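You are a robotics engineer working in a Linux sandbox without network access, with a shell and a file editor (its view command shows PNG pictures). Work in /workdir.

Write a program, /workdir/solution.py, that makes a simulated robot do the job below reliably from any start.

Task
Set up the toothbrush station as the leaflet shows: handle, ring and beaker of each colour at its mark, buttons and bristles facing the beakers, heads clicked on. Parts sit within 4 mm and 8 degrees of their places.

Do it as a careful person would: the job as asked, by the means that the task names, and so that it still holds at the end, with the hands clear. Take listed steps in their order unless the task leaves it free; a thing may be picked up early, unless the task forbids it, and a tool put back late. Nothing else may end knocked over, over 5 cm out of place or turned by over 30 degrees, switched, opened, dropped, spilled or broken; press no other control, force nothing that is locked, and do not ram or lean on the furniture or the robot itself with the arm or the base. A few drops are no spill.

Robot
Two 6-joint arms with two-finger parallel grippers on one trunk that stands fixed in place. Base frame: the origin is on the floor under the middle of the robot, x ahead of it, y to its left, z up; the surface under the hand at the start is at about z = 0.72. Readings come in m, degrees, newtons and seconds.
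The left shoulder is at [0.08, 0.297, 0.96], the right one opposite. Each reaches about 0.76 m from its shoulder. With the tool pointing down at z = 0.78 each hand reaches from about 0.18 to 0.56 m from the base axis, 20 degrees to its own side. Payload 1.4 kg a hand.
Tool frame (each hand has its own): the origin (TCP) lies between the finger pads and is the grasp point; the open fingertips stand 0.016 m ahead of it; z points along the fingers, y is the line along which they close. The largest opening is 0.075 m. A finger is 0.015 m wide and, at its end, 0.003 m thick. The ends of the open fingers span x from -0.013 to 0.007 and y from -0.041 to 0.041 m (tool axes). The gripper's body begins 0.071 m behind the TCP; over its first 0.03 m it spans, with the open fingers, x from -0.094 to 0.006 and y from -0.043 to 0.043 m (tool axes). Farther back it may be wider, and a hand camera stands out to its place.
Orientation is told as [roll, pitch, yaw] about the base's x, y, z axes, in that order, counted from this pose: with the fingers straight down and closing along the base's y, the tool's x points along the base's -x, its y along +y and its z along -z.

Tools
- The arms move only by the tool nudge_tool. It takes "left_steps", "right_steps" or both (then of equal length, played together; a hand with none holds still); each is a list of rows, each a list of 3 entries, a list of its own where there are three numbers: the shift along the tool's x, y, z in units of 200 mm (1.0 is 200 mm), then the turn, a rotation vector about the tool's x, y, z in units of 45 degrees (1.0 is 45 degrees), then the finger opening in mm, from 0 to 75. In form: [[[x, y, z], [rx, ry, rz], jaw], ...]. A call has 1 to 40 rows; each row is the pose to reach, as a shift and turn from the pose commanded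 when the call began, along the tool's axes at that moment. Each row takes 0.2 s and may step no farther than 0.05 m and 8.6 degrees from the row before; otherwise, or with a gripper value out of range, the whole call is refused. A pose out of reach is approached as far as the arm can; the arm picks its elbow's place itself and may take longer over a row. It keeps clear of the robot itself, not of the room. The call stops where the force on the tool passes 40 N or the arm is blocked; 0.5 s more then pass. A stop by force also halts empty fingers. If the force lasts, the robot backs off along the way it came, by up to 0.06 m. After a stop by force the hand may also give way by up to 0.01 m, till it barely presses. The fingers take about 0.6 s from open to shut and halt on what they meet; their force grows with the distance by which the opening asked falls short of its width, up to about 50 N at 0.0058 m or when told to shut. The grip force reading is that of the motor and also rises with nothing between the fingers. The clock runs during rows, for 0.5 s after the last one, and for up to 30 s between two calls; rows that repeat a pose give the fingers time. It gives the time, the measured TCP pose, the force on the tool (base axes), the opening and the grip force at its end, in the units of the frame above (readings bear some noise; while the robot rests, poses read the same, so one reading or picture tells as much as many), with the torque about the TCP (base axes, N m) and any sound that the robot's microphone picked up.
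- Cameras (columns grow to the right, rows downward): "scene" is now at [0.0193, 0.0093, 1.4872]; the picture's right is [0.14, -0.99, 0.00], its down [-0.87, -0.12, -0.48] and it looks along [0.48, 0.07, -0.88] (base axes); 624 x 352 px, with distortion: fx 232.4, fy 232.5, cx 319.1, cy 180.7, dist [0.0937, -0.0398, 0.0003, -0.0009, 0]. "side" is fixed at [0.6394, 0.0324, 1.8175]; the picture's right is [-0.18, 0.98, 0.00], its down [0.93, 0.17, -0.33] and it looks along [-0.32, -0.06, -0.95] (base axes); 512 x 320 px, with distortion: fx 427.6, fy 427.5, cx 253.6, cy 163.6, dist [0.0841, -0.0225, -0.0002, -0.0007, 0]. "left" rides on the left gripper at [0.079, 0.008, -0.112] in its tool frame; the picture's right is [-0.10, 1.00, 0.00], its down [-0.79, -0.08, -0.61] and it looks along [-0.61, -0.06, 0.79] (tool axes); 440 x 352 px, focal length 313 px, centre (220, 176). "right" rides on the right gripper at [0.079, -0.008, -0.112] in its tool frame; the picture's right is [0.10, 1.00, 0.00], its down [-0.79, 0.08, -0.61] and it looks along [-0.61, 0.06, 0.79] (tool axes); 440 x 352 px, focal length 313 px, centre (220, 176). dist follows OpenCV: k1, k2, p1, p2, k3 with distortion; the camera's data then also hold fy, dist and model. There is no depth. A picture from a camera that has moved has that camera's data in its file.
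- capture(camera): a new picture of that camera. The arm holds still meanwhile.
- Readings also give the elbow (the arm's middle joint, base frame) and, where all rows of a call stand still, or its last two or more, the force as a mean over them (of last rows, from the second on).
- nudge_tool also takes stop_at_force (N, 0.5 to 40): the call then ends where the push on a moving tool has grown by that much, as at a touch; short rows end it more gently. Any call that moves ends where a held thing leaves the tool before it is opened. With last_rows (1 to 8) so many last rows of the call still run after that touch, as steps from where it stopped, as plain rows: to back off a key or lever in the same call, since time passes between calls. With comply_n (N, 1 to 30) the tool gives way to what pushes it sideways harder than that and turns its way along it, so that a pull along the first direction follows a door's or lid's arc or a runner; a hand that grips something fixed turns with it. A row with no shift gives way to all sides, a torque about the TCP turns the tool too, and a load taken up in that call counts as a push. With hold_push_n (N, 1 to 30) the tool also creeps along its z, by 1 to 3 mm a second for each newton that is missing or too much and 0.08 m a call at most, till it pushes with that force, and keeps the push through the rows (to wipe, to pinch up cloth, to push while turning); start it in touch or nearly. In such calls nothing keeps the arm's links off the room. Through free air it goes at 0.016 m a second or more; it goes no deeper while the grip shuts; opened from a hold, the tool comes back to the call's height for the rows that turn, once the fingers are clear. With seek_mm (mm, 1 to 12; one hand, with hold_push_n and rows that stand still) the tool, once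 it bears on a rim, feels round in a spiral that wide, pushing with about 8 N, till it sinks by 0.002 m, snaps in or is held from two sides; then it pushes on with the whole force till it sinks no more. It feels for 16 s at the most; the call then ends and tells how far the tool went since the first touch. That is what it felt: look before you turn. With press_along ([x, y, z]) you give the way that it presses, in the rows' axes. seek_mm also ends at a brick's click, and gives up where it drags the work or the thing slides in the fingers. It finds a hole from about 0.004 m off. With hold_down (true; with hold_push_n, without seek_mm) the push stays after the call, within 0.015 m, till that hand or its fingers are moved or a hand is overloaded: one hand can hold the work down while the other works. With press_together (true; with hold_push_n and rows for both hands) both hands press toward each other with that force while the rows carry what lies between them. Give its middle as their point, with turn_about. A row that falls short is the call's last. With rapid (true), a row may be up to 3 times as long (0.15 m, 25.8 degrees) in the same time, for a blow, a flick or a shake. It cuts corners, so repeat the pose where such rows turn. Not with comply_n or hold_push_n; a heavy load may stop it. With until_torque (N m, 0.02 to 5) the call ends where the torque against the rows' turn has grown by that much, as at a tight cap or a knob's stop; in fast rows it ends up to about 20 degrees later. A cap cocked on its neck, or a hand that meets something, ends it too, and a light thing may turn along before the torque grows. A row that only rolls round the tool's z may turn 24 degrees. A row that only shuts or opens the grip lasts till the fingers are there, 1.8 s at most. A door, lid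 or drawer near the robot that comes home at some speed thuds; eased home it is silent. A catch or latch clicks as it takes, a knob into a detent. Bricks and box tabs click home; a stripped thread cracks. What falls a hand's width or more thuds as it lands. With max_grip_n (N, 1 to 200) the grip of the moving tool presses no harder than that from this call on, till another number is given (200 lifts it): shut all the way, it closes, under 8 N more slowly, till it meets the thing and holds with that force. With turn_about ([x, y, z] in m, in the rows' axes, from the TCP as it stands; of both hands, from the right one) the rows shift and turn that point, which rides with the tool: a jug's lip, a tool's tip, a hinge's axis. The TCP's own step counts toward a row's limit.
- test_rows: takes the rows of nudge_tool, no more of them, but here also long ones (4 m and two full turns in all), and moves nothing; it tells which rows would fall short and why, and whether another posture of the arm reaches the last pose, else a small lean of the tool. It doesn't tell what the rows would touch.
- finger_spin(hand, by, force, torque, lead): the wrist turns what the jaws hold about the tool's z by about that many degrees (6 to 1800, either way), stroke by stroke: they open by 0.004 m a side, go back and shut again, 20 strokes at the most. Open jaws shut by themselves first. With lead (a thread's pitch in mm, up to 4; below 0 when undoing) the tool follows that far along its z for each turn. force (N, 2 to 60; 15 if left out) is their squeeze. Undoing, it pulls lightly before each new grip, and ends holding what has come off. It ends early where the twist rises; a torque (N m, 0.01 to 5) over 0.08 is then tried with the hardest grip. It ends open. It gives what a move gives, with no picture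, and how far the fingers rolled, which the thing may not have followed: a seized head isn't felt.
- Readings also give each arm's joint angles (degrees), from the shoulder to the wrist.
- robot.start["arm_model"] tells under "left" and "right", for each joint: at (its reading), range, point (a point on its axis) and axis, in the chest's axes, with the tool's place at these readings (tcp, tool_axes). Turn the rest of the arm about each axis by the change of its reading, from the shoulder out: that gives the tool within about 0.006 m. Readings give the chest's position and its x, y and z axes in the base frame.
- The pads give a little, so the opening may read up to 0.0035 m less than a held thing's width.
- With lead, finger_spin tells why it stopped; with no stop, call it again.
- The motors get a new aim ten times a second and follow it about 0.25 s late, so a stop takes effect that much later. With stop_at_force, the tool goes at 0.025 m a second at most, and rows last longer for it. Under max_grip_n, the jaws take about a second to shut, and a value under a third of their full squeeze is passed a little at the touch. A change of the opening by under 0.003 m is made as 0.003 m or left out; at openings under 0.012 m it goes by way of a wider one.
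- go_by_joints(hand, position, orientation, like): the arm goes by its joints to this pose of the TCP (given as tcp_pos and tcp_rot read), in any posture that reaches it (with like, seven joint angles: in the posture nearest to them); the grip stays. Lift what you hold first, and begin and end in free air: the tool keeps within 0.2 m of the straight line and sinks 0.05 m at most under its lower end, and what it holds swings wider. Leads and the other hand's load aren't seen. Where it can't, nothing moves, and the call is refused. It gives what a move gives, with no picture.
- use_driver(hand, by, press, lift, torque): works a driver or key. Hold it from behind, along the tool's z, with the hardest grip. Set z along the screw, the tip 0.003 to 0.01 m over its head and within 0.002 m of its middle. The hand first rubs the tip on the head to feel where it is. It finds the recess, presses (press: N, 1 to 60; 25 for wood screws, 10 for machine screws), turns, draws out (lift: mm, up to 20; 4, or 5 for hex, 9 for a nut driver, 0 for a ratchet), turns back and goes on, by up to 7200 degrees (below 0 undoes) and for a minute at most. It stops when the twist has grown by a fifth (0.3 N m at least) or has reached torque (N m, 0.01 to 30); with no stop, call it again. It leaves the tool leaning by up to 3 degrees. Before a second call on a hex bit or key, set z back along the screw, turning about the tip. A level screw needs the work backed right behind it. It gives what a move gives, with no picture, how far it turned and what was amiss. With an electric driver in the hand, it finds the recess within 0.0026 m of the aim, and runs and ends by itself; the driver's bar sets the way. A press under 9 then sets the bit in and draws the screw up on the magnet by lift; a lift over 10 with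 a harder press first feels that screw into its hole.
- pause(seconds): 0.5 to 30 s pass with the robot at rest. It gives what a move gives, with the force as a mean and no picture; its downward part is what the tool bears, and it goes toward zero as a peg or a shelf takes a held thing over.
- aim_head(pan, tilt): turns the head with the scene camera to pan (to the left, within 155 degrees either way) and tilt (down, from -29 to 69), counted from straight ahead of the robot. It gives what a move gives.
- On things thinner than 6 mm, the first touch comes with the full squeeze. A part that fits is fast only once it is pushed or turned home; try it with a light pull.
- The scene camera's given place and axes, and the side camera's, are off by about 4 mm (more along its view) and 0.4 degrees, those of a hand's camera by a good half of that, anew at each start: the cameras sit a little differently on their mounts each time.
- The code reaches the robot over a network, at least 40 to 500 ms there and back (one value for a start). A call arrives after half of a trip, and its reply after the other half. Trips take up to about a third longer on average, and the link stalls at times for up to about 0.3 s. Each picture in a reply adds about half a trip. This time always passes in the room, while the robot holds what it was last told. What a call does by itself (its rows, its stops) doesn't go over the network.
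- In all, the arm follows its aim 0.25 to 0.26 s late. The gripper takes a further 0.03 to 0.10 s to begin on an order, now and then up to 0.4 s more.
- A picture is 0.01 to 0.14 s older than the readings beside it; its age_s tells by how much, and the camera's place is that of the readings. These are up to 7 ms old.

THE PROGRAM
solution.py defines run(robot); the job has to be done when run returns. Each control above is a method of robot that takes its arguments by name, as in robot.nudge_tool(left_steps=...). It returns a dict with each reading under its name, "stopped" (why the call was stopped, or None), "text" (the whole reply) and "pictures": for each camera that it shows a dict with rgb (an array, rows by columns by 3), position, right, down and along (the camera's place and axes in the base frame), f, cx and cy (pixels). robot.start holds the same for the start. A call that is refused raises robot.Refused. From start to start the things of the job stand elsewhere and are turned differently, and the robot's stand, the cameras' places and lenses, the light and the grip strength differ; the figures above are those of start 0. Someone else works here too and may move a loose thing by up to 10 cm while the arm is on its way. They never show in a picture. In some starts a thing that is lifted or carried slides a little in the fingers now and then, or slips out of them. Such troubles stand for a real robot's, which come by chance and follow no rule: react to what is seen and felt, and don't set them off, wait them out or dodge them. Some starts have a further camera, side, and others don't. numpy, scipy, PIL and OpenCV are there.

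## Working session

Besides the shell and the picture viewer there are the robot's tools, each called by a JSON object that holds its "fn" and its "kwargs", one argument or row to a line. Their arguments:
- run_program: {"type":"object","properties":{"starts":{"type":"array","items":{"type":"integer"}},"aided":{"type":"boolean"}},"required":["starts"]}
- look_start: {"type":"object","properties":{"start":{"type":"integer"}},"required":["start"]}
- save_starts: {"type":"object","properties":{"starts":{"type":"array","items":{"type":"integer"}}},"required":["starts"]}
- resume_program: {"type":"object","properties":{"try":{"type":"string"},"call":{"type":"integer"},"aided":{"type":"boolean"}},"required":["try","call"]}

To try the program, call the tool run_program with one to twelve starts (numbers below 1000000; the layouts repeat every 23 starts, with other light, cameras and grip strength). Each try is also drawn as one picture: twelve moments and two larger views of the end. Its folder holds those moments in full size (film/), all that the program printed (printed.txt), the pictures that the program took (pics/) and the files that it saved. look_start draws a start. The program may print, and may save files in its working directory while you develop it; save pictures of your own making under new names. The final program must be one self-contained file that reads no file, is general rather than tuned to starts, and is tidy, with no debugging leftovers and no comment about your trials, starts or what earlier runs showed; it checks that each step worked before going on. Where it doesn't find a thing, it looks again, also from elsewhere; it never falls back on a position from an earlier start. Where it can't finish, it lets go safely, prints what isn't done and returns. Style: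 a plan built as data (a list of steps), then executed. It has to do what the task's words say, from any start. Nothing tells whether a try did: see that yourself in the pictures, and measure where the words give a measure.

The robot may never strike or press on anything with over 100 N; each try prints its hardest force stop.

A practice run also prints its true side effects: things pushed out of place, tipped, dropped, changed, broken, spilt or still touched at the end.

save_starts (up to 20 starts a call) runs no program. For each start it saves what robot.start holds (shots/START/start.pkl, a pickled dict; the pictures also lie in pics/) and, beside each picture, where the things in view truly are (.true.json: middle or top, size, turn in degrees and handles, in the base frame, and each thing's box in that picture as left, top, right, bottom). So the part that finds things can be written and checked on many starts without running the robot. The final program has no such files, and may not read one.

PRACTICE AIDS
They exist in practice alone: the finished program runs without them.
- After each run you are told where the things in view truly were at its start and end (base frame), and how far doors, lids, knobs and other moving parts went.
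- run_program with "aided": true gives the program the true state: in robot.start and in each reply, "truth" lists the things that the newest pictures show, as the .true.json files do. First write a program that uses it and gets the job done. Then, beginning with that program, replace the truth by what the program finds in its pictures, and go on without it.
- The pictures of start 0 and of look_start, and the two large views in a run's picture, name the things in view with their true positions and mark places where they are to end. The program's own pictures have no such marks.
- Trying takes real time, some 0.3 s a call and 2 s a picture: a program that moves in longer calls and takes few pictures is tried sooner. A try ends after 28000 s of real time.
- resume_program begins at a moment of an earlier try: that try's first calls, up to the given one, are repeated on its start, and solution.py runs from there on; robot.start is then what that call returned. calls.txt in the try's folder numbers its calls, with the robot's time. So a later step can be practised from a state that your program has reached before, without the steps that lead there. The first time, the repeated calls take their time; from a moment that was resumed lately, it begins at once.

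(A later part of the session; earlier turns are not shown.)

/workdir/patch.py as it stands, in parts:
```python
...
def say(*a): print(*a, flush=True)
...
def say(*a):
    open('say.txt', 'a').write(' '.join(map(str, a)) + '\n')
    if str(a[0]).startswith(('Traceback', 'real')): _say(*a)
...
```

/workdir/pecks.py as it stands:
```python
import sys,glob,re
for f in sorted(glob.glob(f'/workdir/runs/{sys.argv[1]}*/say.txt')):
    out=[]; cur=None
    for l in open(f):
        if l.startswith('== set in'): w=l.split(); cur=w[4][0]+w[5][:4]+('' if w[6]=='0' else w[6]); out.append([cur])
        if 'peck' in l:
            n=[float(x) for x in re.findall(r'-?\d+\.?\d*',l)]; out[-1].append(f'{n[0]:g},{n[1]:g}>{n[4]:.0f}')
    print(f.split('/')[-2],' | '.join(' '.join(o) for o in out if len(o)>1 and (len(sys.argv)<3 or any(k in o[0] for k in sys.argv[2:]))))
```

{"fn": "run_program", "kwargs": {
  "starts": [24,25,26,29,30,33,35,37,38,40,42,45],
  "aided": true
}}

```text
start 24: the program ran to its end; ended at 1710 s after 669 calls; force stops 1, the hardest at 40 N; side effects: none; picture: runs/023_start24/film.png
truly, at the start (base frame, m): toothbrush station base middle [0.38, -0.003, 0.737], turned -121.0 degrees; blue brush handle middle [0.466, 0.283, 0.796], turned -88.0 degrees; blue marker ring middle [0.246, 0.348, 0.729], turned -158.0 degrees; pink brush handle middle [0.462, 0.407, 0.796], turned -88.0 degrees; pink marker ring middle [0.276, 0.236, 0.729], turned 62.0 degrees; green brush handle middle [0.468, 0.221, 0.796], turned -88.0 degrees; green marker ring middle [0.306, 0.377, 0.729], turned 146.0 degrees; yellow brush handle middle [0.464, 0.345, 0.796], turned -88.0 degrees; yellow marker ring middle [0.326, 0.269, 0.729],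 turned 9.0 degrees; blue rinsing beaker middle [0.39, -0.371, 0.764], turned -86.0 degrees; pink rinsing beaker middle [0.287, -0.268, 0.764], turned -86.0 degrees; green rinsing beaker middle [0.382, -0.262, 0.764], turned -86.0 degrees; yellow rinsing beaker middle [0.295, -0.378, 0.764], turned -86.0 degrees; mint toothpaste dispenser middle [0.484, -0.385, 0.779], turned -86.0 degrees; sand timer middle [0.479, -0.31, 0.766], turned -86.0 degrees; orange toothpaste dispenser middle [0.474, -0.236, 0.779], turned -86.0 degrees
truly, at the end (base frame, m): toothbrush station base middle [0.386, -0.001, 0.737], turned -89.0 degrees; blue brush handle middle [0.425, 0.111, 0.801], turned -89.0 degrees; blue marker ring middle [0.251, 0.379, 0.729], turned 159.0 degrees; pink brush handle middle [0.426, 0.037, 0.801], turned -90.0 degrees; pink marker ring middle [0.27, 0.267, 0.729], turned 74.0 degrees; green brush handle middle [0.427, -0.038, 0.801], turned -89.0 degrees; green marker ring middle [0.427, -0.038, 0.85], turned -165.0 degrees; yellow brush handle middle [0.427, -0.111, 0.801], turned -89.0 degrees; yellow marker ring middle [0.428, -0.111, 0.85], turned -53.0 degrees; blue rinsing beaker middle [0.39, -0.372, 0.764], turned -87.0 degrees; pink rinsing beaker middle [0.301, -0.21, 0.754], turned -32.0 degrees; green rinsing beaker middle [0.383, -0.26, 0.764], turned -85.0 degrees; yellow rinsing beaker middle [0.294, -0.376, 0.764], turned -86.0 degrees; mint toothpaste dispenser middle [0.426, 0.074, 0.784], turned -104.0 degrees; sand timer middle [0.479, -0.31, 0.766], turned -86.0 degrees; orange toothpaste dispenser middle [0.426, -0.074, 0.784], turned -64.0 degrees
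Not done: set in the blue ring (the blue ring does not go in)
Not done: set in the pink ring (the left hand fell short of its goal)
Not done: set in the blue head (its ring is not in place)
Not done: set in the pink head (its ring is not in place)
Not done: the yellow head did not snap on
Not done: set in the sand timer (there is no clear grasp of the sand timer)
Not done: set in the blue beaker (the right hand fell short of its goal)
Not done: set in the pink beaker (the right hand fell short of its goal)
Not done: set in the green beaker (the right hand fell short of its goal)
Not done: set in the yellow beaker (the right hand fell short of its goal)
real 1702s cpu 98s

start 25: the program ran to its end; ended at 4567 s after 1858 calls; force stops 0; side effects: none; picture: runs/023_start25/film.png
truly, at the start (base frame, m): toothbrush station base middle [0.36, -0.054, 0.737], turned -42.0 degrees; blue brush handle middle [0.47, 0.234, 0.796], turned -90.0 degrees; blue marker ring middle [0.336, 0.33, 0.729], turned -155.0 degrees; pink brush handle middle [0.47, 0.358, 0.796], turned -90.0 degrees; pink marker ring middle [0.277, 0.197, 0.729], turned 61.0 degrees; green brush handle middle [0.47, 0.172, 0.796], turned -90.0 degrees; green marker ring middle [0.311, 0.377, 0.729], turned -143.0 degrees; yellow brush handle middle [0.47, 0.296, 0.796], turned -90.0 degrees; yellow marker ring middle [0.34, 0.268, 0.729], turned -13.0 degrees; blue rinsing beaker middle [0.385, -0.42, 0.764], turned -90.0 degrees; pink rinsing beaker middle [0.29, -0.31, 0.764], turned -90.0 degrees; green rinsing beaker middle [0.385, -0.31, 0.764], turned -90.0 degrees; yellow rinsing beaker middle [0.29, -0.42, 0.764], turned -90.0 degrees; mint toothpaste dispenser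 middle [0.478, -0.44, 0.779], turned -90.0 degrees; sand timer middle [0.478, -0.365, 0.766], turned -90.0 degrees; orange toothpaste dispenser middle [0.478, -0.29, 0.779], turned -90.0 degrees
truly, at the end (base frame, m): toothbrush station base middle [0.406, -0.061, 0.737], turned -89.0 degrees; blue brush handle middle [0.445, 0.051, 0.801], turned -90.0 degrees; blue marker ring middle [0.445, 0.05, 0.85], turned 150.0 degrees; pink brush handle middle [0.446, -0.024, 0.801], turned -90.0 degrees; pink marker ring middle [0.446, -0.024, 0.85], turned 129.0 degrees; green brush handle middle [0.447, -0.097, 0.801], turned -89.0 degrees; green marker ring middle [0.447, -0.098, 0.85], turned 100.0 degrees; yellow brush handle middle [0.447, -0.171, 0.801], turned -89.0 degrees; yellow marker ring middle [0.447, -0.172, 0.85], turned -116.0 degrees; blue rinsing beaker middle [0.39, -0.418, 0.764], turned -99.0 degrees; pink rinsing beaker middle [0.288, -0.31, 0.764], turned -84.0 degrees; green rinsing beaker middle [0.383, -0.311, 0.764], turned -100.0 degrees; yellow rinsing beaker middle [0.291, -0.42, 0.764], turned -91.0 degrees; mint toothpaste dispenser middle [0.446, 0.014, 0.784], turned -98.0 degrees; sand timer middle [0.478, -0.365, 0.766], turned -90.0 degrees; orange toothpaste dispenser middle [0.447, -0.134, 0.784], turned -56.0 degrees
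Not done: set in the pink head (the left hand fell short of its goal)
Not done: set in the green head (the green head went past the shaft)
Not done: set in the yellow head (the yellow head went past the shaft)
Not done: set in the sand timer (there is no clear grasp of the sand timer)
Not done: set in the blue beaker (the blue beaker does not go in)
Not done: set in the pink beaker (the pink beaker does not go in)
Not done: set in the green beaker (the green beaker does not go in)
Not done: set in the yellow beaker (the yellow beaker does not go in)
real 4988s cpu 133s

start 26: the program ran to its end; ended at 2291 s after 947 calls; force stops 0; side effects: none; picture: runs/023_start26/film.png
truly, at the start (base frame, m): toothbrush station base middle [0.532, 0.045, 0.737], turned 61.0 degrees; blue brush handle middle [0.62, 0.334, 0.796], turned -90.0 degrees; blue marker ring middle [0.4, 0.42, 0.729], turned 125.0 degrees; pink brush handle middle [0.62, 0.458, 0.796], turned -90.0 degrees; pink marker ring middle [0.483, 0.262, 0.729], turned -115.0 degrees; green brush handle middle [0.62, 0.272, 0.796], turned -90.0 degrees; green marker ring middle [0.491, 0.45, 0.729], turned 93.0 degrees; yellow brush handle middle [0.62, 0.396, 0.796], turned -90.0 degrees; yellow marker ring middle [0.411, 0.328, 0.729], turned -18.0 degrees; blue rinsing beaker middle [0.526, -0.319, 0.764], turned -92.0 degrees; pink rinsing beaker middle [0.434, -0.206, 0.764], turned -92.0 degrees; green rinsing beaker middle [0.529, -0.209, 0.764], turned -92.0 degrees; yellow rinsing beaker middle [0.431, -0.316, 0.764], turned -92.0 degrees; mint toothpaste dispenser middle [0.618, -0.342, 0.779], turned -92.0 degrees; sand timer middle [0.621, -0.267, 0.766], turned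 -92.0 degrees; orange toothpaste dispenser middle [0.623, -0.192, 0.779], turned -92.0 degrees
truly, at the end (base frame, m): toothbrush station base middle [0.45, 0.052, 0.737], turned -99.0 degrees; blue brush handle middle [0.508, 0.155, 0.801], turned -99.0 degrees; blue marker ring middle [0.4, 0.422, 0.729], turned 123.0 degrees; pink brush handle middle [0.496, 0.083, 0.801], turned -99.0 degrees; pink marker ring middle [0.496, 0.083, 0.85], turned -115.0 degrees; green brush handle middle [0.484, 0.009, 0.801], turned -99.0 degrees; green marker ring middle [0.484, 0.009, 0.85], turned 66.0 degrees; yellow brush handle middle [0.472, -0.064, 0.801], turned -99.0 degrees; yellow marker ring middle [0.471, -0.064, 0.85], turned -41.0 degrees; blue rinsing beaker middle [0.442, 0.167, 0.769], turned -80.0 degrees; pink rinsing beaker middle [0.43, 0.093, 0.769], turned -81.0 degrees; green rinsing beaker middle [0.418, 0.02, 0.769], turned -60.0 degrees; yellow rinsing beaker middle [0.452, -0.276, 0.764], turned -92.0 degrees; mint toothpaste dispenser middle [0.502, 0.119, 0.784], turned -112.0 degrees; sand timer middle [0.621, -0.267, 0.766], turned -92.0 degrees; orange toothpaste dispenser middle [0.478, -0.027, 0.784], turned -80.0 degrees
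Not done: set in the blue ring (the left hand has no clear way)
Not done: set in the blue head (its ring is not in place)
Not done: set in the green head (the green head does not go in)
Not done: set in the sand timer (there is no clear grasp of the sand timer)
Not done: set in the yellow beaker (the base is not to be seen)
real 2471s cpu 99s

start 29: the program ran to its end; ended at 1639 s after 688 calls; force stops 1, the hardest at 40 N; side effects: none; picture: runs/023_start29/film.png
truly, at the start (base frame, m): toothbrush station base middle [0.483, -0.061, 0.737], turned 75.0 degrees; blue brush handle middle [0.563, 0.237, 0.796], turned -92.0 degrees; blue marker ring middle [0.365, 0.325, 0.729], turned 59.0 degrees; pink brush handle middle [0.567, 0.361, 0.796], turned -92.0 degrees; pink marker ring middle [0.364, 0.195, 0.729], turned -15.0 degrees; green brush handle middle [0.561, 0.175, 0.796], turned -92.0 degrees; green marker ring middle [0.349, 0.393, 0.729], turned -70.0 degrees; yellow brush handle middle [0.565, 0.299, 0.796], turned -92.0 degrees; yellow marker ring middle [0.416, 0.251, 0.729], turned -138.0 degrees; blue rinsing beaker middle [0.474, -0.422, 0.764], turned -90.0 degrees; pink rinsing beaker middle [0.378, -0.313, 0.764], turned -90.0 degrees; green rinsing beaker middle [0.473, -0.312, 0.764], turned -90.0 degrees; yellow rinsing beaker middle [0.379, -0.423, 0.764], turned -90.0 degrees; mint toothpaste dispenser middle [0.567, -0.442, 0.779], turned -90.0 degrees; sand timer middle [0.566, -0.367, 0.766], turned -90.0 degrees; orange toothpaste dispenser middle [0.566, -0.292, 0.779], turned -90.0 degrees
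truly, at the end (base frame, m): toothbrush station base middle [0.456, -0.06, 0.737], turned -126.0 degrees; blue brush handle middle [0.553, 0.007, 0.801], turned -126.0 degrees; blue marker ring middle [0.553, 0.007, 0.85], turned 38.0 degrees; pink brush handle middle [0.51, -0.053, 0.801], turned -126.0 degrees; pink marker ring middle [0.509, -0.054, 0.85], turned -20.0 degrees; green brush handle middle [0.466, -0.113, 0.801], turned -124.0 degrees; green marker ring middle [0.467, -0.112, 0.85], turned -110.0 degrees; yellow brush handle middle [0.423, -0.173, 0.801], turned -124.0 degrees; yellow marker ring middle [0.424, -0.173, 0.85], turned -178.0 degrees; blue rinsing beaker middle [0.498, 0.047, 0.769], turned -102.0 degrees; pink rinsing beaker middle [0.456, -0.013, 0.769], turned -137.0 degrees; green rinsing beaker middle [0.413, -0.073, 0.769], turned -109.0 degrees; yellow rinsing beaker middle [0.378, -0.422, 0.764], turned -89.0 degrees; mint toothpaste dispenser middle [0.565, -0.442, 0.779], turned -92.0 degrees; sand timer middle [0.489, -0.083, 0.771], turned -77.0 degrees; orange toothpaste dispenser middle [0.445, -0.144, 0.784], turned -153.0 degrees
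Not done: set in the blue head (there is no clear grasp of the blue head)
Not done: set in the pink head (there is no clear grasp of the pink head)
Not done: set in the green head (there is no clear grasp of the green head)
Not done: set in the yellow head (there is no clear grasp of the yellow head)
Not done: set in the mint dispenser (the right hand has no clear way)
Not done: set in the yellow beaker (the right hand fell short of its goal)
real 1679s cpu 118s

start 30: the program ran to its end; ended at 1780 s after 697 calls; force stops 0; side effects: none; picture: runs/023_start30/film.png
truly, at the start (base frame, m): toothbrush station base middle [0.522, 0.01, 0.737], turned 94.0 degrees; blue brush handle middle [0.57, 0.284, 0.796], turned -90.0 degrees; blue marker ring middle [0.435, 0.332, 0.729], turned 178.0 degrees; pink brush handle middle [0.57, 0.408, 0.796], turned -90.0 degrees; pink marker ring middle [0.36, 0.242, 0.729], turned 95.0 degrees; green brush handle middle [0.57, 0.222, 0.796], turned -90.0 degrees; green marker ring middle [0.355, 0.396, 0.729], turned 22.0 degrees; yellow brush handle middle [0.57, 0.346, 0.796], turned -90.0 degrees; yellow marker ring middle [0.347, 0.305, 0.729], turned 166.0 degrees; blue rinsing beaker middle [0.475, -0.368, 0.764], turned -90.0 degrees; pink rinsing beaker middle [0.379, -0.259, 0.764], turned -90.0 degrees; green rinsing beaker middle [0.474, -0.258, 0.764], turned -90.0 degrees; yellow rinsing beaker middle [0.38, -0.369, 0.764], turned -90.0 degrees; mint toothpaste dispenser middle [0.568, -0.388, 0.779], turned -90.0 degrees; sand timer middle [0.568, -0.313, 0.766], turned -90.0 degrees; orange toothpaste dispenser middle [0.567, -0.238, 0.779], turned -90.0 degrees
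truly, at the end (base frame, m): toothbrush station base middle [0.461, 0.005, 0.737], turned -89.0 degrees; blue brush handle middle [0.5, 0.117, 0.801], turned -89.0 degrees; blue marker ring middle [0.5, 0.117, 0.85], turned 178.0 degrees; pink brush handle middle [0.501, 0.043, 0.801], turned -90.0 degrees; pink marker ring middle [0.501, 0.042, 0.85], turned 85.0 degrees; green brush handle middle [0.501, -0.031, 0.801], turned -89.0 degrees; green marker ring middle [0.501, -0.031, 0.85], turned -3.0 degrees; yellow brush handle middle [0.503, -0.105, 0.801], turned -89.0 degrees; yellow marker ring middle [0.503, -0.106, 0.85], turned 130.0 degrees; blue rinsing beaker middle [0.433, 0.116, 0.769], turned -88.0 degrees; pink rinsing beaker middle [0.434, 0.043, 0.769], turned -106.0 degrees; green rinsing beaker middle [0.435, -0.031, 0.769], turned -58.0 degrees; yellow rinsing beaker middle [0.436, -0.105, 0.769], turned -86.0 degrees; mint toothpaste dispenser middle [0.501, 0.08, 0.784], turned -101.0 degrees; sand timer middle [0.501, 0.006, 0.771], turned -121.0 degrees; orange toothpaste dispenser middle [0.503, -0.067, 0.784], turned -73.0 degrees
real 1935s cpu 87s

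start 33: the program ran to its end; ended at 1950 s after 814 calls; force stops 0; side effects: none; picture: runs/023_start33/film.png
truly, at the start (base frame, m): toothbrush station base middle [0.438, 0.1, 0.737], turned -80.0 degrees; blue brush handle middle [0.52, 0.384, 0.796], turned -90.0 degrees; blue marker ring middle [0.328, 0.454, 0.729], turned -70.0 degrees; pink brush handle middle [0.52, 0.508, 0.796], turned -90.0 degrees; pink marker ring middle [0.297, 0.357, 0.729], turned 162.0 degrees; green brush handle middle [0.52, 0.322, 0.796], turned -90.0 degrees; green marker ring middle [0.313, 0.521, 0.729], turned -13.0 degrees; yellow brush handle middle [0.52, 0.446, 0.796], turned -90.0 degrees; yellow marker ring middle [0.382, 0.431, 0.729], turned -158.0 degrees; blue rinsing beaker middle [0.435, -0.27, 0.764], turned -90.0 degrees; pink rinsing beaker middle [0.34, -0.16, 0.764], turned -90.0 degrees; green rinsing beaker middle [0.435, -0.16, 0.764], turned -90.0 degrees; yellow rinsing beaker middle [0.34, -0.27, 0.764], turned -90.0 degrees; mint toothpaste dispenser middle [0.528, -0.29, 0.779], turned -90.0 degrees; sand timer middle [0.528, -0.215, 0.766], turned -90.0 degrees; orange toothpaste dispenser middle [0.528, -0.14, 0.779], turned -90.0 degrees
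truly, at the end (base frame, m): toothbrush station base middle [0.438, 0.1, 0.737], turned -80.0 degrees; blue brush handle middle [0.458, 0.217, 0.801], turned -80.0 degrees; blue marker ring middle [0.457, 0.217, 0.85], turned -32.0 degrees; pink brush handle middle [0.471, 0.143, 0.801], turned -80.0 degrees; pink marker ring middle [0.471, 0.143, 0.85], turned 175.0 degrees; green brush handle middle [0.483, 0.071, 0.801], turned -80.0 degrees; yellow brush handle middle [0.496, -0.002, 0.801], turned -80.0 degrees; yellow marker ring middle [0.496, -0.003, 0.85], turned -172.0 degrees; blue rinsing beaker middle [0.391, 0.204, 0.769], turned -67.0 degrees; pink rinsing beaker middle [0.404, 0.133, 0.769], turned -90.0 degrees; green rinsing beaker middle [0.416, 0.058, 0.769], turned -41.0 degrees; yellow rinsing beaker middle [0.429, -0.013, 0.769], turned -96.0 degrees; mint toothpaste dispenser middle [0.465, 0.181, 0.784], turned -104.0 degrees; sand timer middle [0.528, -0.215, 0.766], turned -90.0 degrees; orange toothpaste dispenser middle [0.49, 0.035, 0.784], turned -60.0 degrees; brush head middle [0.494, -0.003, 0.889], turned -81.0 degrees
Not done: set in the pink head (the pink head does not go in)
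Not done: set in the sand timer (there is no clear grasp of the sand timer)
real 2247s cpu 85s

start 35: the program ran to its end; ended at 1428 s after 586 calls; force stops 0; side effects: none; picture: runs/023_start35/film.png
truly, at the start (base frame, m): toothbrush station base middle [0.545, 0.096, 0.737], turned -103.0 degrees; blue brush handle middle [0.62, 0.384, 0.796], turned -90.0 degrees; blue marker ring middle [0.417, 0.423, 0.729], turned -81.0 degrees; pink brush handle middle [0.62, 0.508, 0.796], turned -90.0 degrees; pink marker ring middle [0.432, 0.34, 0.729], turned -100.0 degrees; green brush handle middle [0.62, 0.322, 0.796], turned -90.0 degrees; green marker ring middle [0.447, 0.477, 0.729], turned 101.0 degrees; yellow brush handle middle [0.62, 0.446, 0.796], turned -90.0 degrees; yellow marker ring middle [0.461, 0.402, 0.729], turned 162.0 degrees; blue rinsing beaker middle [0.535, -0.27, 0.764], turned -90.0 degrees; pink rinsing beaker middle [0.44, -0.16, 0.764], turned -90.0 degrees; green rinsing beaker middle [0.535, -0.16, 0.764], turned -90.0 degrees; yellow rinsing beaker middle [0.44, -0.27, 0.764], turned -90.0 degrees; mint toothpaste dispenser middle [0.628, -0.29, 0.779], turned -90.0 degrees; sand timer middle [0.628, -0.215, 0.766], turned -90.0 degrees; orange toothpaste dispenser middle [0.628, -0.14, 0.779], turned -90.0 degrees
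truly, at the end (base frame, m): toothbrush station base middle [0.444, 0.097, 0.737], turned -89.0 degrees; blue brush handle middle [0.482, 0.208, 0.801], turned -89.0 degrees; pink brush handle middle [0.483, 0.134, 0.801], turned -89.0 degrees; pink marker ring middle [0.483, 0.134, 0.85], turned -37.0 degrees; green brush handle middle [0.484, 0.06, 0.801], turned -90.0 degrees; yellow brush handle middle [0.484, -0.014, 0.801], turned -89.0 degrees; yellow marker ring middle [0.484, -0.013, 0.85], turned 153.0 degrees; blue rinsing beaker middle [0.415, 0.207, 0.769], turned -55.0 degrees; pink rinsing beaker middle [0.416, 0.133, 0.769], turned -70.0 degrees; green rinsing beaker middle [0.416, 0.059, 0.769], turned -56.0 degrees; yellow rinsing beaker middle [0.417, -0.015, 0.769], turned -51.0 degrees; mint toothpaste dispenser middle [0.483, 0.172, 0.784], turned -113.0 degrees; sand timer middle [0.628, -0.215, 0.766], turned -90.0 degrees; orange toothpaste dispenser middle [0.485, 0.023, 0.784], turned -70.0 degrees; brush head middle [0.483, -0.013, 0.889], turned -122.0 degrees; brush head middle [0.482, 0.06, 0.889], turned -84.0 degrees
Not done: the yellow head did not snap on
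Not done: set in the sand timer (there is no clear grasp of the sand timer)
real 1652s cpu 77s

start 37: the program ran to its end; ended at 1432 s after 598 calls; force stops 1, the hardest at 40 N; side effects: none; picture: runs/023_start37/film.png
truly, at the start (base frame, m): toothbrush station base middle [0.402, 0.055, 0.737], turned -83.0 degrees; blue brush handle middle [0.47, 0.334, 0.796], turned -90.0 degrees; blue marker ring middle [0.312, 0.399, 0.729], turned -176.0 degrees; pink brush handle middle [0.47, 0.458, 0.796], turned -90.0 degrees; pink marker ring middle [0.29, 0.272, 0.729], turned -90.0 degrees; green brush handle middle [0.47, 0.272, 0.796], turned -90.0 degrees; green marker ring middle [0.331, 0.482, 0.729], turned -29.0 degrees; yellow brush handle middle [0.47, 0.396, 0.796], turned -90.0 degrees; yellow marker ring middle [0.28, 0.347, 0.729], turned -170.0 degrees; blue rinsing beaker middle [0.385, -0.32, 0.764], turned -90.0 degrees; pink rinsing beaker middle [0.29, -0.21, 0.764], turned -90.0 degrees; green rinsing beaker middle [0.385, -0.21, 0.764], turned -90.0 degrees; yellow rinsing beaker middle [0.29, -0.32, 0.764], turned -90.0 degrees; mint toothpaste dispenser middle [0.478, -0.34, 0.779], turned -90.0 degrees; sand timer middle [0.437, -0.152, 0.766], turned 4.0 degrees; orange toothpaste dispenser middle [0.478, -0.19, 0.779], turned -90.0 degrees
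truly, at the end (base frame, m): toothbrush station base middle [0.396, 0.195, 0.737], turned -69.0 degrees; blue brush handle middle [0.394, 0.313, 0.801], turned -69.0 degrees; pink brush handle middle [0.42, 0.244, 0.801], turned -69.0 degrees; pink marker ring middle [0.42, 0.244, 0.85], turned -117.0 degrees; green brush handle middle [0.447, 0.175, 0.801], turned -69.0 degrees; green marker ring middle [0.447, 0.174, 0.85], turned -129.0 degrees; yellow brush handle middle [0.473, 0.106, 0.801], turned -70.0 degrees; yellow marker ring middle [0.472, 0.105, 0.85], turned -114.0 degrees; blue rinsing beaker middle [0.331, 0.29, 0.769], turned -75.0 degrees; pink rinsing beaker middle [0.357, 0.221, 0.769], turned -102.0 degrees; green rinsing beaker middle [0.384, 0.15, 0.769], turned -29.0 degrees; yellow rinsing beaker middle [0.41, 0.082, 0.769], turned -87.0 degrees; mint toothpaste dispenser middle [0.407, 0.28, 0.784], turned -98.0 degrees; sand timer middle [0.433, 0.21, 0.771], turned 45.0 degrees; orange toothpaste dispenser middle [0.46, 0.141, 0.784], turned -50.0 degrees; brush head middle [0.344, 0.579, 0.76], turned -87.0 degrees
Not done: the pink head did not snap on
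Not done: set in the green head (there is no clear grasp of the green head)
real 1579s cpu 86s

start 38: the program ran to its end; ended at 2343 s after 1003 calls; force stops 0; side effects: none; picture: runs/023_start38/film.png
truly, at the start (base frame, m): toothbrush station base middle [0.513, -0.054, 0.737], turned -79.0 degrees; blue brush handle middle [0.57, 0.234, 0.796], turned -90.0 degrees; blue marker ring middle [0.388, 0.333, 0.729], turned -166.0 degrees; pink brush handle middle [0.57, 0.358, 0.796], turned -90.0 degrees; pink marker ring middle [0.351, 0.197, 0.729], turned -144.0 degrees; green brush handle middle [0.57, 0.172, 0.796], turned -90.0 degrees; green marker ring middle [0.423, 0.375, 0.729], turned -133.0 degrees; yellow brush handle middle [0.57, 0.296, 0.796], turned -90.0 degrees; yellow marker ring middle [0.424, 0.261, 0.729], turned -52.0 degrees; blue rinsing beaker middle [0.478, -0.42, 0.764], turned -91.0 degrees; pink rinsing beaker middle [0.386, -0.308, 0.764], turned -91.0 degrees; green rinsing beaker middle [0.481, -0.31, 0.764], turned -91.0 degrees; yellow rinsing beaker middle [0.383, -0.418, 0.764], turned -91.0 degrees; mint toothpaste dispenser middle [0.57, -0.442, 0.779], turned -91.0 degrees; sand timer middle [0.605, -0.356, 0.767], turned -27.0 degrees; orange toothpaste dispenser middle [0.574, -0.292, 0.779], turned -91.0 degrees
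truly, at the end (base frame, m): toothbrush station base middle [0.463, -0.053, 0.737], turned -96.0 degrees; blue brush handle middle [0.515, 0.053, 0.801], turned -96.0 degrees; blue marker ring middle [0.515, 0.053, 0.85], turned -135.0 degrees; pink brush handle middle [0.506, -0.021, 0.801], turned -97.0 degrees; pink marker ring middle [0.506, -0.021, 0.85], turned 145.0 degrees; green brush handle middle [0.499, -0.094, 0.801], turned -96.0 degrees; green marker ring middle [0.498, -0.094, 0.85], turned 146.0 degrees; yellow brush handle middle [0.491, -0.168, 0.801], turned -96.0 degrees; yellow marker ring middle [0.491, -0.168, 0.85], turned -103.0 degrees; blue rinsing beaker middle [0.351, -0.908, 0.025], turned 88.0 degrees; pink rinsing beaker middle [0.121, -0.673, 0.025], turned 151.0 degrees; green rinsing beaker middle [0.11, -0.529, 0.025], turned -125.0 degrees; yellow rinsing beaker middle [-0.012, -0.461, 0.025], turned -161.0 degrees; mint toothpaste dispenser middle [0.511, 0.016, 0.784], turned -109.0 degrees; sand timer middle [0.602, -0.379, 0.761], turned 56.0 degrees; orange toothpaste dispenser middle [0.495, -0.132, 0.784], turned -68.0 degrees
Not done: set in the sand timer (the base is not to be seen)
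Not done: set in the blue beaker (the blue beaker is not to be seen)
Not done: set in the pink beaker (the pink beaker is not to be seen)
Not done: set in the green beaker (the green beaker is not to be seen)
Not done: set in the yellow beaker (the yellow beaker is not to be seen)
real 2298s cpu 119s

start 40: the program ran to its end; ended at 1753 s after 648 calls; force stops 1, the hardest at 40 N; side effects: none; picture: runs/023_start40/film.png
truly, at the start (base frame, m): toothbrush station base middle [0.516, -0.024, 0.737], turned 4.0 degrees; blue brush handle middle [0.618, 0.239, 0.796], turned -90.0 degrees; blue marker ring middle [0.477, 0.294, 0.729], turned 106.0 degrees; pink brush handle middle [0.617, 0.363, 0.796], turned -90.0 degrees; pink marker ring middle [0.424, 0.204, 0.729], turned 14.0 degrees; green brush handle middle [0.618, 0.177, 0.796], turned -90.0 degrees; green marker ring middle [0.46, 0.357, 0.729], turned 38.0 degrees; yellow brush handle middle [0.617, 0.301, 0.796], turned -90.0 degrees; yellow marker ring middle [0.429, 0.248, 0.729], turned -169.0 degrees; blue rinsing beaker middle [0.535, -0.42, 0.764], turned -90.0 degrees; pink rinsing beaker middle [0.44, -0.31, 0.764], turned -90.0 degrees; green rinsing beaker middle [0.535, -0.31, 0.764], turned -90.0 degrees; yellow rinsing beaker middle [0.44, -0.42, 0.764], turned -90.0 degrees; mint toothpaste dispenser middle [0.628, -0.44, 0.779], turned -90.0 degrees; sand timer middle [0.661, -0.352, 0.767], turned 47.0 degrees; orange toothpaste dispenser middle [0.628, -0.29, 0.779], turned -90.0 degrees
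truly, at the end (base frame, m): toothbrush station base middle [0.451, -0.053, 0.737], turned -101.0 degrees; blue brush handle middle [0.511, 0.048, 0.801], turned -101.0 degrees; blue marker ring middle [0.511, 0.048, 0.85], turned -141.0 degrees; pink brush handle middle [0.497, -0.024, 0.801], turned -101.0 degrees; pink marker ring middle [0.497, -0.025, 0.85], turned 105.0 degrees; green brush handle middle [0.483, -0.096, 0.801], turned -101.0 degrees; green marker ring middle [0.483, -0.097, 0.85], turned 23.0 degrees; yellow brush handle middle [0.469, -0.17, 0.801], turned -101.0 degrees; yellow marker ring middle [0.469, -0.17, 0.85], turned -171.0 degrees; blue rinsing beaker middle [0.444, 0.06, 0.769], turned -96.0 degrees; pink rinsing beaker middle [0.43, -0.01, 0.769], turned -63.0 degrees; green rinsing beaker middle [0.418, -0.084, 0.769], turned -69.0 degrees; yellow rinsing beaker middle [0.403, -0.156, 0.769], turned -84.0 degrees; mint toothpaste dispenser middle [0.504, 0.013, 0.784], turned -114.0 degrees; sand timer middle [0.661, -0.354, 0.767], turned 45.0 degrees; orange toothpaste dispenser middle [0.477, -0.133, 0.784], turned -80.0 degrees
Not done: set in the sand timer (there is no clear grasp of the sand timer)
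real 1962s cpu 82s

start 42: the program ran to its end; ended at 1475 s after 763 calls; force stops 1, the hardest at 40 N; side effects: none; picture: runs/023_start42/film.png
truly, at the start (base frame, m): toothbrush station base middle [0.423, 0.049, 0.737], turned -71.0 degrees; blue brush handle middle [0.52, 0.334, 0.796], turned -90.0 degrees; blue marker ring middle [0.299, 0.401, 0.729], turned 140.0 degrees; pink brush handle middle [0.52, 0.458, 0.796], turned -90.0 degrees; pink marker ring middle [0.298, 0.311, 0.729], turned -94.0 degrees; green brush handle middle [0.52, 0.272, 0.796], turned -90.0 degrees; green marker ring middle [0.316, 0.494, 0.73], turned 135.0 degrees; yellow brush handle middle [0.52, 0.396, 0.796], turned -90.0 degrees; yellow marker ring middle [0.367, 0.372, 0.729], turned 20.0 degrees; blue rinsing beaker middle [0.435, -0.32, 0.764], turned -90.0 degrees; pink rinsing beaker middle [0.34, -0.21, 0.764], turned -90.0 degrees; green rinsing beaker middle [0.435, -0.21, 0.764], turned -90.0 degrees; yellow rinsing beaker middle [0.34, -0.32, 0.764], turned -90.0 degrees; mint toothpaste dispenser middle [0.528, -0.34, 0.779], turned -90.0 degrees; sand timer middle [0.528, -0.265, 0.766], turned -90.0 degrees; orange toothpaste dispenser middle [0.528, -0.19, 0.779], turned -90.0 degrees
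truly, at the end (base frame, m): toothbrush station base middle [0.425, 0.048, 0.737], turned -72.0 degrees; blue brush handle middle [0.428, 0.165, 0.801], turned -72.0 degrees; blue marker ring middle [0.429, 0.166, 0.85], turned -156.0 degrees; pink brush handle middle [0.451, 0.096, 0.801], turned -71.0 degrees; pink marker ring middle [0.451, 0.096, 0.85], turned -94.0 degrees; green brush handle middle [0.475, 0.025, 0.801], turned -71.0 degrees; green marker ring middle [0.174, 0.275, 0.73], turned -169.0 degrees; yellow brush handle middle [0.498, -0.045, 0.801], turned -72.0 degrees; yellow marker ring middle [0.315, 0.261, 0.747], turned 74.0 degrees; blue rinsing beaker middle [0.277, 0.104, 0.759], turned -49.0 degrees; pink rinsing beaker middle [0.388, 0.075, 0.769], turned -115.0 degrees; green rinsing beaker middle [0.411, 0.004, 0.769], turned -35.0 degrees; yellow rinsing beaker middle [0.434, -0.067, 0.769], turned -79.0 degrees; mint toothpaste dispenser middle [0.53, -0.341, 0.779], turned -90.0 degrees; sand timer middle [0.528, -0.265, 0.766], turned -90.0 degrees; orange toothpaste dispenser middle [0.486, -0.01, 0.784], turned -37.0 degrees
Not done: set in the green ring (the left hand has no clear way)
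Not done: set in the yellow ring (the left hand fell short of its goal)
Not done: set in the blue head (there is no clear grasp of the blue head)
Not done: set in the pink head (there is no clear grasp of the pink head)
Not done: set in the green head (its ring is not in place)
Not done: set in the yellow head (its ring is not in place)
Not done: set in the mint dispenser (the base is not to be seen)
Not done: set in the sand timer (there is no clear grasp of the sand timer)
real 2098s cpu 115s

start 45: the program ran to its end; ended at 1042 s after 487 calls; force stops 0; side effects: none; picture: runs/023_start45/film.png
truly, at the start (base frame, m): toothbrush station base middle [0.492, -0.054, 0.737], turned 118.0 degrees; blue brush handle middle [0.559, 0.235, 0.796], turned -88.0 degrees; blue marker ring middle [0.416, 0.265, 0.729], turned 90.0 degrees; pink marker ring middle [0.344, 0.163, 0.729], turned 103.0 degrees; green brush handle middle [0.561, 0.173, 0.796], turned -88.0 degrees; green marker ring middle [0.41, 0.376, 0.729], turned 6.0 degrees; yellow brush handle middle [0.557, 0.297, 0.796], turned -88.0 degrees; yellow marker ring middle [0.355, 0.24, 0.729], turned 12.0 degrees; blue rinsing beaker middle [0.485, -0.42, 0.764], turned -90.0 degrees; pink rinsing beaker middle [0.39, -0.31, 0.764], turned -90.0 degrees; green rinsing beaker middle [0.485, -0.31, 0.764], turned -90.0 degrees; yellow rinsing beaker middle [0.39, -0.42, 0.764], turned -90.0 degrees; mint toothpaste dispenser middle [0.578, -0.44, 0.779], turned -90.0 degrees; sand timer middle [0.578, -0.365, 0.766], turned -90.0 degrees; orange toothpaste dispenser middle [0.578, -0.29, 0.779], turned -90.0 degrees; brush head middle [0.459, 0.356, 0.76], turned -88.0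 degrees
truly, at the end (base frame, m): toothbrush station base middle [0.46, -0.05, 0.737], turned -126.0 degrees; blue brush handle middle [0.557, 0.016, 0.801], turned -126.0 degrees; blue marker ring middle [0.557, 0.017, 0.85], turned 59.0 degrees; pink brush handle middle [0.514, -0.044, 0.801], turned -126.0 degrees; pink marker ring middle [0.514, -0.045, 0.85], turned 27.0 degrees; green brush handle middle [0.471, -0.104, 0.801], turned -126.0 degrees; green marker ring middle [0.471, -0.103, 0.85], turned 26.0 degrees; yellow brush handle middle [0.428, -0.164, 0.801], turned -126.0 degrees; yellow marker ring middle [0.427, -0.165, 0.85], turned -59.0 degrees; blue rinsing beaker middle [0.485, -0.42, 0.764], turned -90.0 degrees; pink rinsing beaker middle [0.39, -0.31, 0.764], turned -90.0 degrees; green rinsing beaker middle [0.485, -0.31, 0.764], turned -90.0 degrees; yellow rinsing beaker middle [0.39, -0.42, 0.764], turned -90.0 degrees; mint toothpaste dispenser middle [0.578, -0.438, 0.779], turned -89.0 degrees; sand timer middle [0.578, -0.365, 0.766], turned -90.0 degrees; orange toothpaste dispenser middle [0.407, -0.098, 0.79], turned -112.0 degrees
Not done: set in the mint dispenser (the right hand has no clear way)
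Not done: set in the orange dispenser (the left hand fell short of its goal)
Not done: set in the sand timer (there is no clear grasp of the sand timer)
Not done: set in the blue beaker (the right hand has no clear way)
Not done: set in the pink beaker (the right hand has no clear way)
Not done: set in the green beaker (the right hand has no clear way)
Not done: set in the yellow beaker (the right hand has no clear way)
real 1171s cpu 108s
```

```bash
cd /workdir; cat > fails.py <<'EOF'
import sys,glob,re,itertools
for f in sorted(glob.glob(f'/workdir/runs/{sys.argv[1]}*/say.txt')):
    out=[]
    for l in open(f):
        if l.startswith('!'):
            l=l.strip()[2:].replace('set in the ','').replace('turn the base to the front','base -'); w=l.split(); 
            out.append((w[0][0]+w[1][:4],' '.join(x for x in w[2:-1] if x not in('the',w[0],w[1],'is'))[:26],w[-1]))
        elif 'STOPPED' in l or 'thud' in l or 'Traceback' in l: out.append(('*',l.strip()[:60],''))
    print(f.split('/')[-2][9:],'::',' | '.join(f'{k[0]} {k[1]} {g[0][2]}'+(f' x{len(g)}' if len(g)>1 else '') for k,g in((k,list(g)) for k,g in itertools.groupby(out,lambda o:o[:2]))))
EOF
python3 fails.py 023
```

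```text
24 :: bring fingers missed #159 | bring left hand fell short of it #161 | bring there no clear grasp of #173 | * #187 STOPPED stopped in row 5 (left hand): the force on the   | bring fingers missed #192 | bring there too little room at #210 | bring does not go in #277 | pring fingers missed #291 x2 | pring left hand fell short of it #305 | pring fingers missed #324 | pring left hand fell short of it #327 x2 | gring fingers missed #339 x2 | bhead its ring not in place #420 x6 | phead its ring not in place #420 x6 | stime no longer where it was #535 | stime there no clear grasp of #538 x5 | bbeak right hand fell short of i #550 x6 | pbeak right hand fell short of i #583 x6 | gbeak right hand fell short of i #615 x6 | ybeak right hand fell short of i #647 x6
25 :: b- no longer where it was #34 | phead does not go in #368 x5 | phead left hand fell short of it #542 | ghead went past shaft #569 x6 | yhead went past shaft #657 x6 | stime there no clear grasp of #789 x6 | bbeak does not go in #842 x6 | pbeak does not go in #1119 x6 | gbeak does not go in #1397 x6 | ybeak right hand fell short of i #1623 | ybeak does not go in #1675 x5
26 :: bring left hand has no clear way #165 x6 | gring does not go in #260 | bhead its ring not in place #323 x6 | phead does not go in #368 x3 | ghead does not go in #537 x6 | stime there no clear grasp of #810 x6 | ybeak no longer where it was #890 | ybeak base not to be seen #909 | ybeak base no longer where it wa #911 | ybeak base not to be seen #924 x3
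29 :: gring fingers missed #246 | * #286 STOPPED stopped in row 5 (left hand): the force on the   | bhead there no clear grasp of #312 x6 | phead there no clear grasp of #312 x6 | ghead there no clear grasp of #312 x6 | yhead there no clear grasp of #312 x6 | mdisp right hand has no clear wa #324 x6 | bbeak does not go in #450 x4 | bbeak right hand fell short of i #585 | ybeak right hand fell short of i #666 x6
30 :: yhand does not sit in its place #162 | gring does not go home #278 x3 | yring there no clear grasp of #350 | mdisp no longer where it was #510
33 :: phead does not go in #337 x6 | stime there no clear grasp of #676 x6
35 :: stime there no clear grasp of #473 x6 | ybeak base not to be seen #568
37 :: phead does not go in #334 | phead left hand fell short of it #337 | ghead left hand fell short of it #358 | ghead no longer where it was #360 | ghead there no clear grasp of #366 x4 | yhead no longer where it was #368 | * #378 STOPPED stopped in row 4 (left hand): the force on the   | yhead base no longer where it wa #385
38 :: bring fingers missed #157 | gring does not go in #276 | * #491 SOUND ['heard: thud, thud, thud, thud']  | stime right hand fell short of i #492 x5 | stime base not to be seen #511 | bbeak no longer where it was #519 | bbeak right hand fell short of i #543 | bbeak not to be seen #567 x4 | pbeak no longer where it was #641 | pbeak right hand fell short of i #664 | pbeak not to be seen #688 x4 | gbeak no longer where it was #762 | gbeak right hand fell short of i #785 | gbeak not to be seen #809 x4 | ybeak no longer where it was #883 | ybeak right hand fell short of i #906 | ybeak not to be seen #930 x4
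40 :: * #33 STOPPED stopped in row 40 (left hand): the arm was block  | bring fingers missed #163 x3 | gring fingers missed #275 x2 | * #296 STOPPED stopped in row 1 (left hand): the force on the   | mdisp does not go home #500 | stime there no clear grasp of #542 x6
42 :: * #213 STOPPED stopped in row 25 (left hand): the held thing l  | gring slipped out of fingers #213 | gring not to be seen #238 x4 | gring left hand has no clear way #312 | * #313 STOPPED stopped in row 18 (left hand): the force on the  | yring no longer where it was #314 | yring not to be seen #338 x4 | yring left hand fell short of it #417 | bhead no longer where it was #419 | bhead there no clear grasp of #431 x5 | phead no longer where it was #433 | phead not to be seen #457 | phead left hand fell short of it #458 | phead not to be seen #482 x2 | phead there no clear grasp of #510 | ghead its ring not in place #510 x6 | yhead its ring not in place #510 x6 | mdisp base not to be seen #527 x6 | odisp no longer where it was #570 | stime there no clear grasp of #602 x6 | bbeak does not go in #655 | bbeak base no longer where it wa #657
45 :: mdisp right hand has no clear wa #374 x6 | odisp does not go home #428 | odisp right hand fell short of i #431 | odisp does not go in #475 | odisp left hand fell short of it #476 x3 | * #483 SOUND ['heard: thud']  | stime there no clear grasp of #485 x6 | bbeak right hand has no clear wa #486 x6 | pbeak right hand has no clear wa #486 x6 | gbeak right hand has no clear wa #486 x6 | ybeak right hand has no clear wa #486 x6
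```

```bash
cd /workdir && python3 pecks.py 023 hand disp time | cut -c10-330; echo; python3 pecks.py 023 head | sed 's/[-0-9.]*,[-0-9.]*>//g' | cut -c10-400;  python3 pecks.py 023 ring | sed 's/[-0-9.]*,[-0-9.]*>//g' | cut -c10-300
```

```text
24 bhand 0,0>19 | phand 0,0>19 | ghand 0,0>20 | yhand 0,0>18 | mdisp 0,0>12 | odisp 0,0>12
25 bhand 0,0>19 | phand 0,0>19 | ghand 0,0>19 | yhand 0,0>17 | mdisp 0,0>14 | odisp 0,0>23 0,-1.3>23 0,1.3>23 1.3,0>23 -1.3,0>12
26 bhand 0,0>18 | phand 0,0>18 | ghand 0,0>18 | yhand 0,0>18 | mdisp 0,0>13 | odisp 0,0>12
29 bhand 0,0>18 | phand 0,0>18 | ghand 0,0>19 | yhand 0,0>17 | odisp 0,0>14 | stime 0,0>16
30 bhand 0,0>19 | phand 0,0>18 | ghand 0,0>18 | yhand 0,0>19 | yhand1 0,0>20 | mdisp1 0,0>13 | odisp 0,0>16 | stime 0,0>17
33 bhand 0,0>18 | phand 0,0>17 | ghand 0,0>22 0,-1.3>22 0,1.3>18 | yhand 0,0>20 | mdisp 0,0>11 | odisp 0,0>12
35 bhand 0,0>20 | phand 0,0>19 | ghand 0,0>21 | yhand 0,0>20 | mdisp 0,0>13 | odisp 0,0>13
37 bhand 0,0>19 | phand 0,0>20 | ghand 0,0>18 | yhand 0,0>19 | mdisp 0,0>14 | odisp 0,0>11 | stime 0,0>13
38 bhand 0,0>19 | phand 0,0>19 | ghand 0,0>17 | yhand 0,0>18 | mdisp 0,0>11 | odisp 0,0>12
40 bhand 0,0>22 0,-1.3>19 | phand 0,0>20 | ghand 0,0>23 0,-1.3>23 0,1.3>19 | yhand 0,0>20 | mdisp 0,0>14 | mdisp1 0,0>17 | odisp 0,0>14
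42 bhand 0,0>21 0,-1.3>20 | phand 0,0>19 | ghand 0,0>22 0,-1.3>21 | yhand 0,0>18 | odisp1 0,0>24 0,-1.3>13
45 bhand 0,0>18 | phand 0,0>18 | ghand 0,0>19 | yhand 0,0>18 | odisp 0,0>22 0,-1.3>22 0,1.3>22 1.3,0>19 | odisp2 0,0>48 0,-1.3>48 0,1.3>48 1.3,0>48 -1.3,0>48 0,-2.6>48 1.3,-1.5>48 -1.3,-1.5>48 1.3,1.5>48 -1.3,1.5>48 0,2.6>48

24 ghead 19 13 | yhead 17 16 12
25 bhead 18 18 13 | phead 18 18 17 17 17 17 17 17 17 17 17 | phead1 18 18 18 17 17 17 17 17 17 17 17 | phead2 18 18 17 18 17 17 17 17 17 17 17 | phead3 18 18 18 18 16 18 18 18 18 18 18 | phead4 39 37 38 39 38 37 39 39 37 37 38 | ghead 9 | ghead1 10 | ghead2 11 | ghead3 11 | ghead4 12 | ghead5 9 | yhead 9 | yhead1 8 | yhead2 7 | yhead3 10 | yhead4 5 | yhead5 9
26 phead 15 15 15 15 15 16 15 15 15 15 15 | phead1 15 15 15 15 15 15 15 15 15 15 15 | phead2 15 15 15 16 15 16 15 15 15 15 15 | phead3 16 16 15 16 15 15 15 15 15 11 | ghead 16 16 16 16 16 16 16 16 16 16 16 | ghead1 16 16 16 16 16 16 16 16 16 15 16 | ghead2 16 16 16 16 16 16 16 16 16 16 16 | ghead3 16 15 16 16 16 16 16 15 15 16 15 | ghead4 15 15 15 16 16 15 15 16 16 16 15 | ghead5 15 15 15
29 
30 bhead 12 | phead 12 | ghead 18 18 18 18 13 | yhead 12
33 bhead 12 | phead 16 16 16 16 16 17 16 16 16 16 16 | phead1 16 16 16 16 16 16 16 16 17 16 17 | phead2 16 16 16 16 16 16 16 16 16 16 16 | phead3 16 17 16 16 16 16 16 16 16 16 16 | phead4 16 16 16 16 16 16 16 16 16 16 16 | phead5 16 16 16 16 16 16 16 16 16 16 16 | ghead 12 | yhead 17 16 16 16 16 16 16 16 16 11
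35 bhead 13 | phead 17 17 13 | ghead 17 16 17 17 17 17 17 17 16 12 | yhead 17 17 17 16 17 16 16 16 13
37 bhead 12 | phead 30 30 33 31 33 30 33 31 31 31 32 | phead2 13 | yhead2 12
38 bhead 13 | phead 12 | ghead 16 16 12 | yhead 13
40 bhead 18 18 18 18 12 | phead 13 | ghead 12 | yhead 17 17 11
42 
45 bhead 12 | phead 12 | ghead 13 | yhead 11
24 bring5 8 8 8 8 8 8 8 8 8 8 8 | gring2 3 | yring 0
25 bring 3 | pring 1 | gring 1 | yring 1
26 pring 3 | gring 8 8 9 9 8 8 8 8 8 8 8 | gring1 8 8 8 8 8 3 | yring 0
29 bring 1 | pring 6 1 | gring1 8 -0 | yring 4
30 bring 2 | pring 2 | gring 4 | gring1 5 | gring2 5 5 | gring3 -1 | yring1 6 6 6 3
33 bring 1 | pring 2 | gring 5 | yring 3
35 bring 2 | pring 2 | gring 2 | yring 1
37 bring 1 | pring 2 | gring 2 | yring 3
38 bring1 6 1 | pring -0 | gring 26 26 27 27 27 27 26 26 26 26 8 | gring1 1 | yring 0
40 bring3 2 | pring 8 8 1 | gring2 23 23 13 -2 | yring 0
42 bring 1 | pring 1
45 bring 3 | pring 1 | gring 1 | yring 3
```

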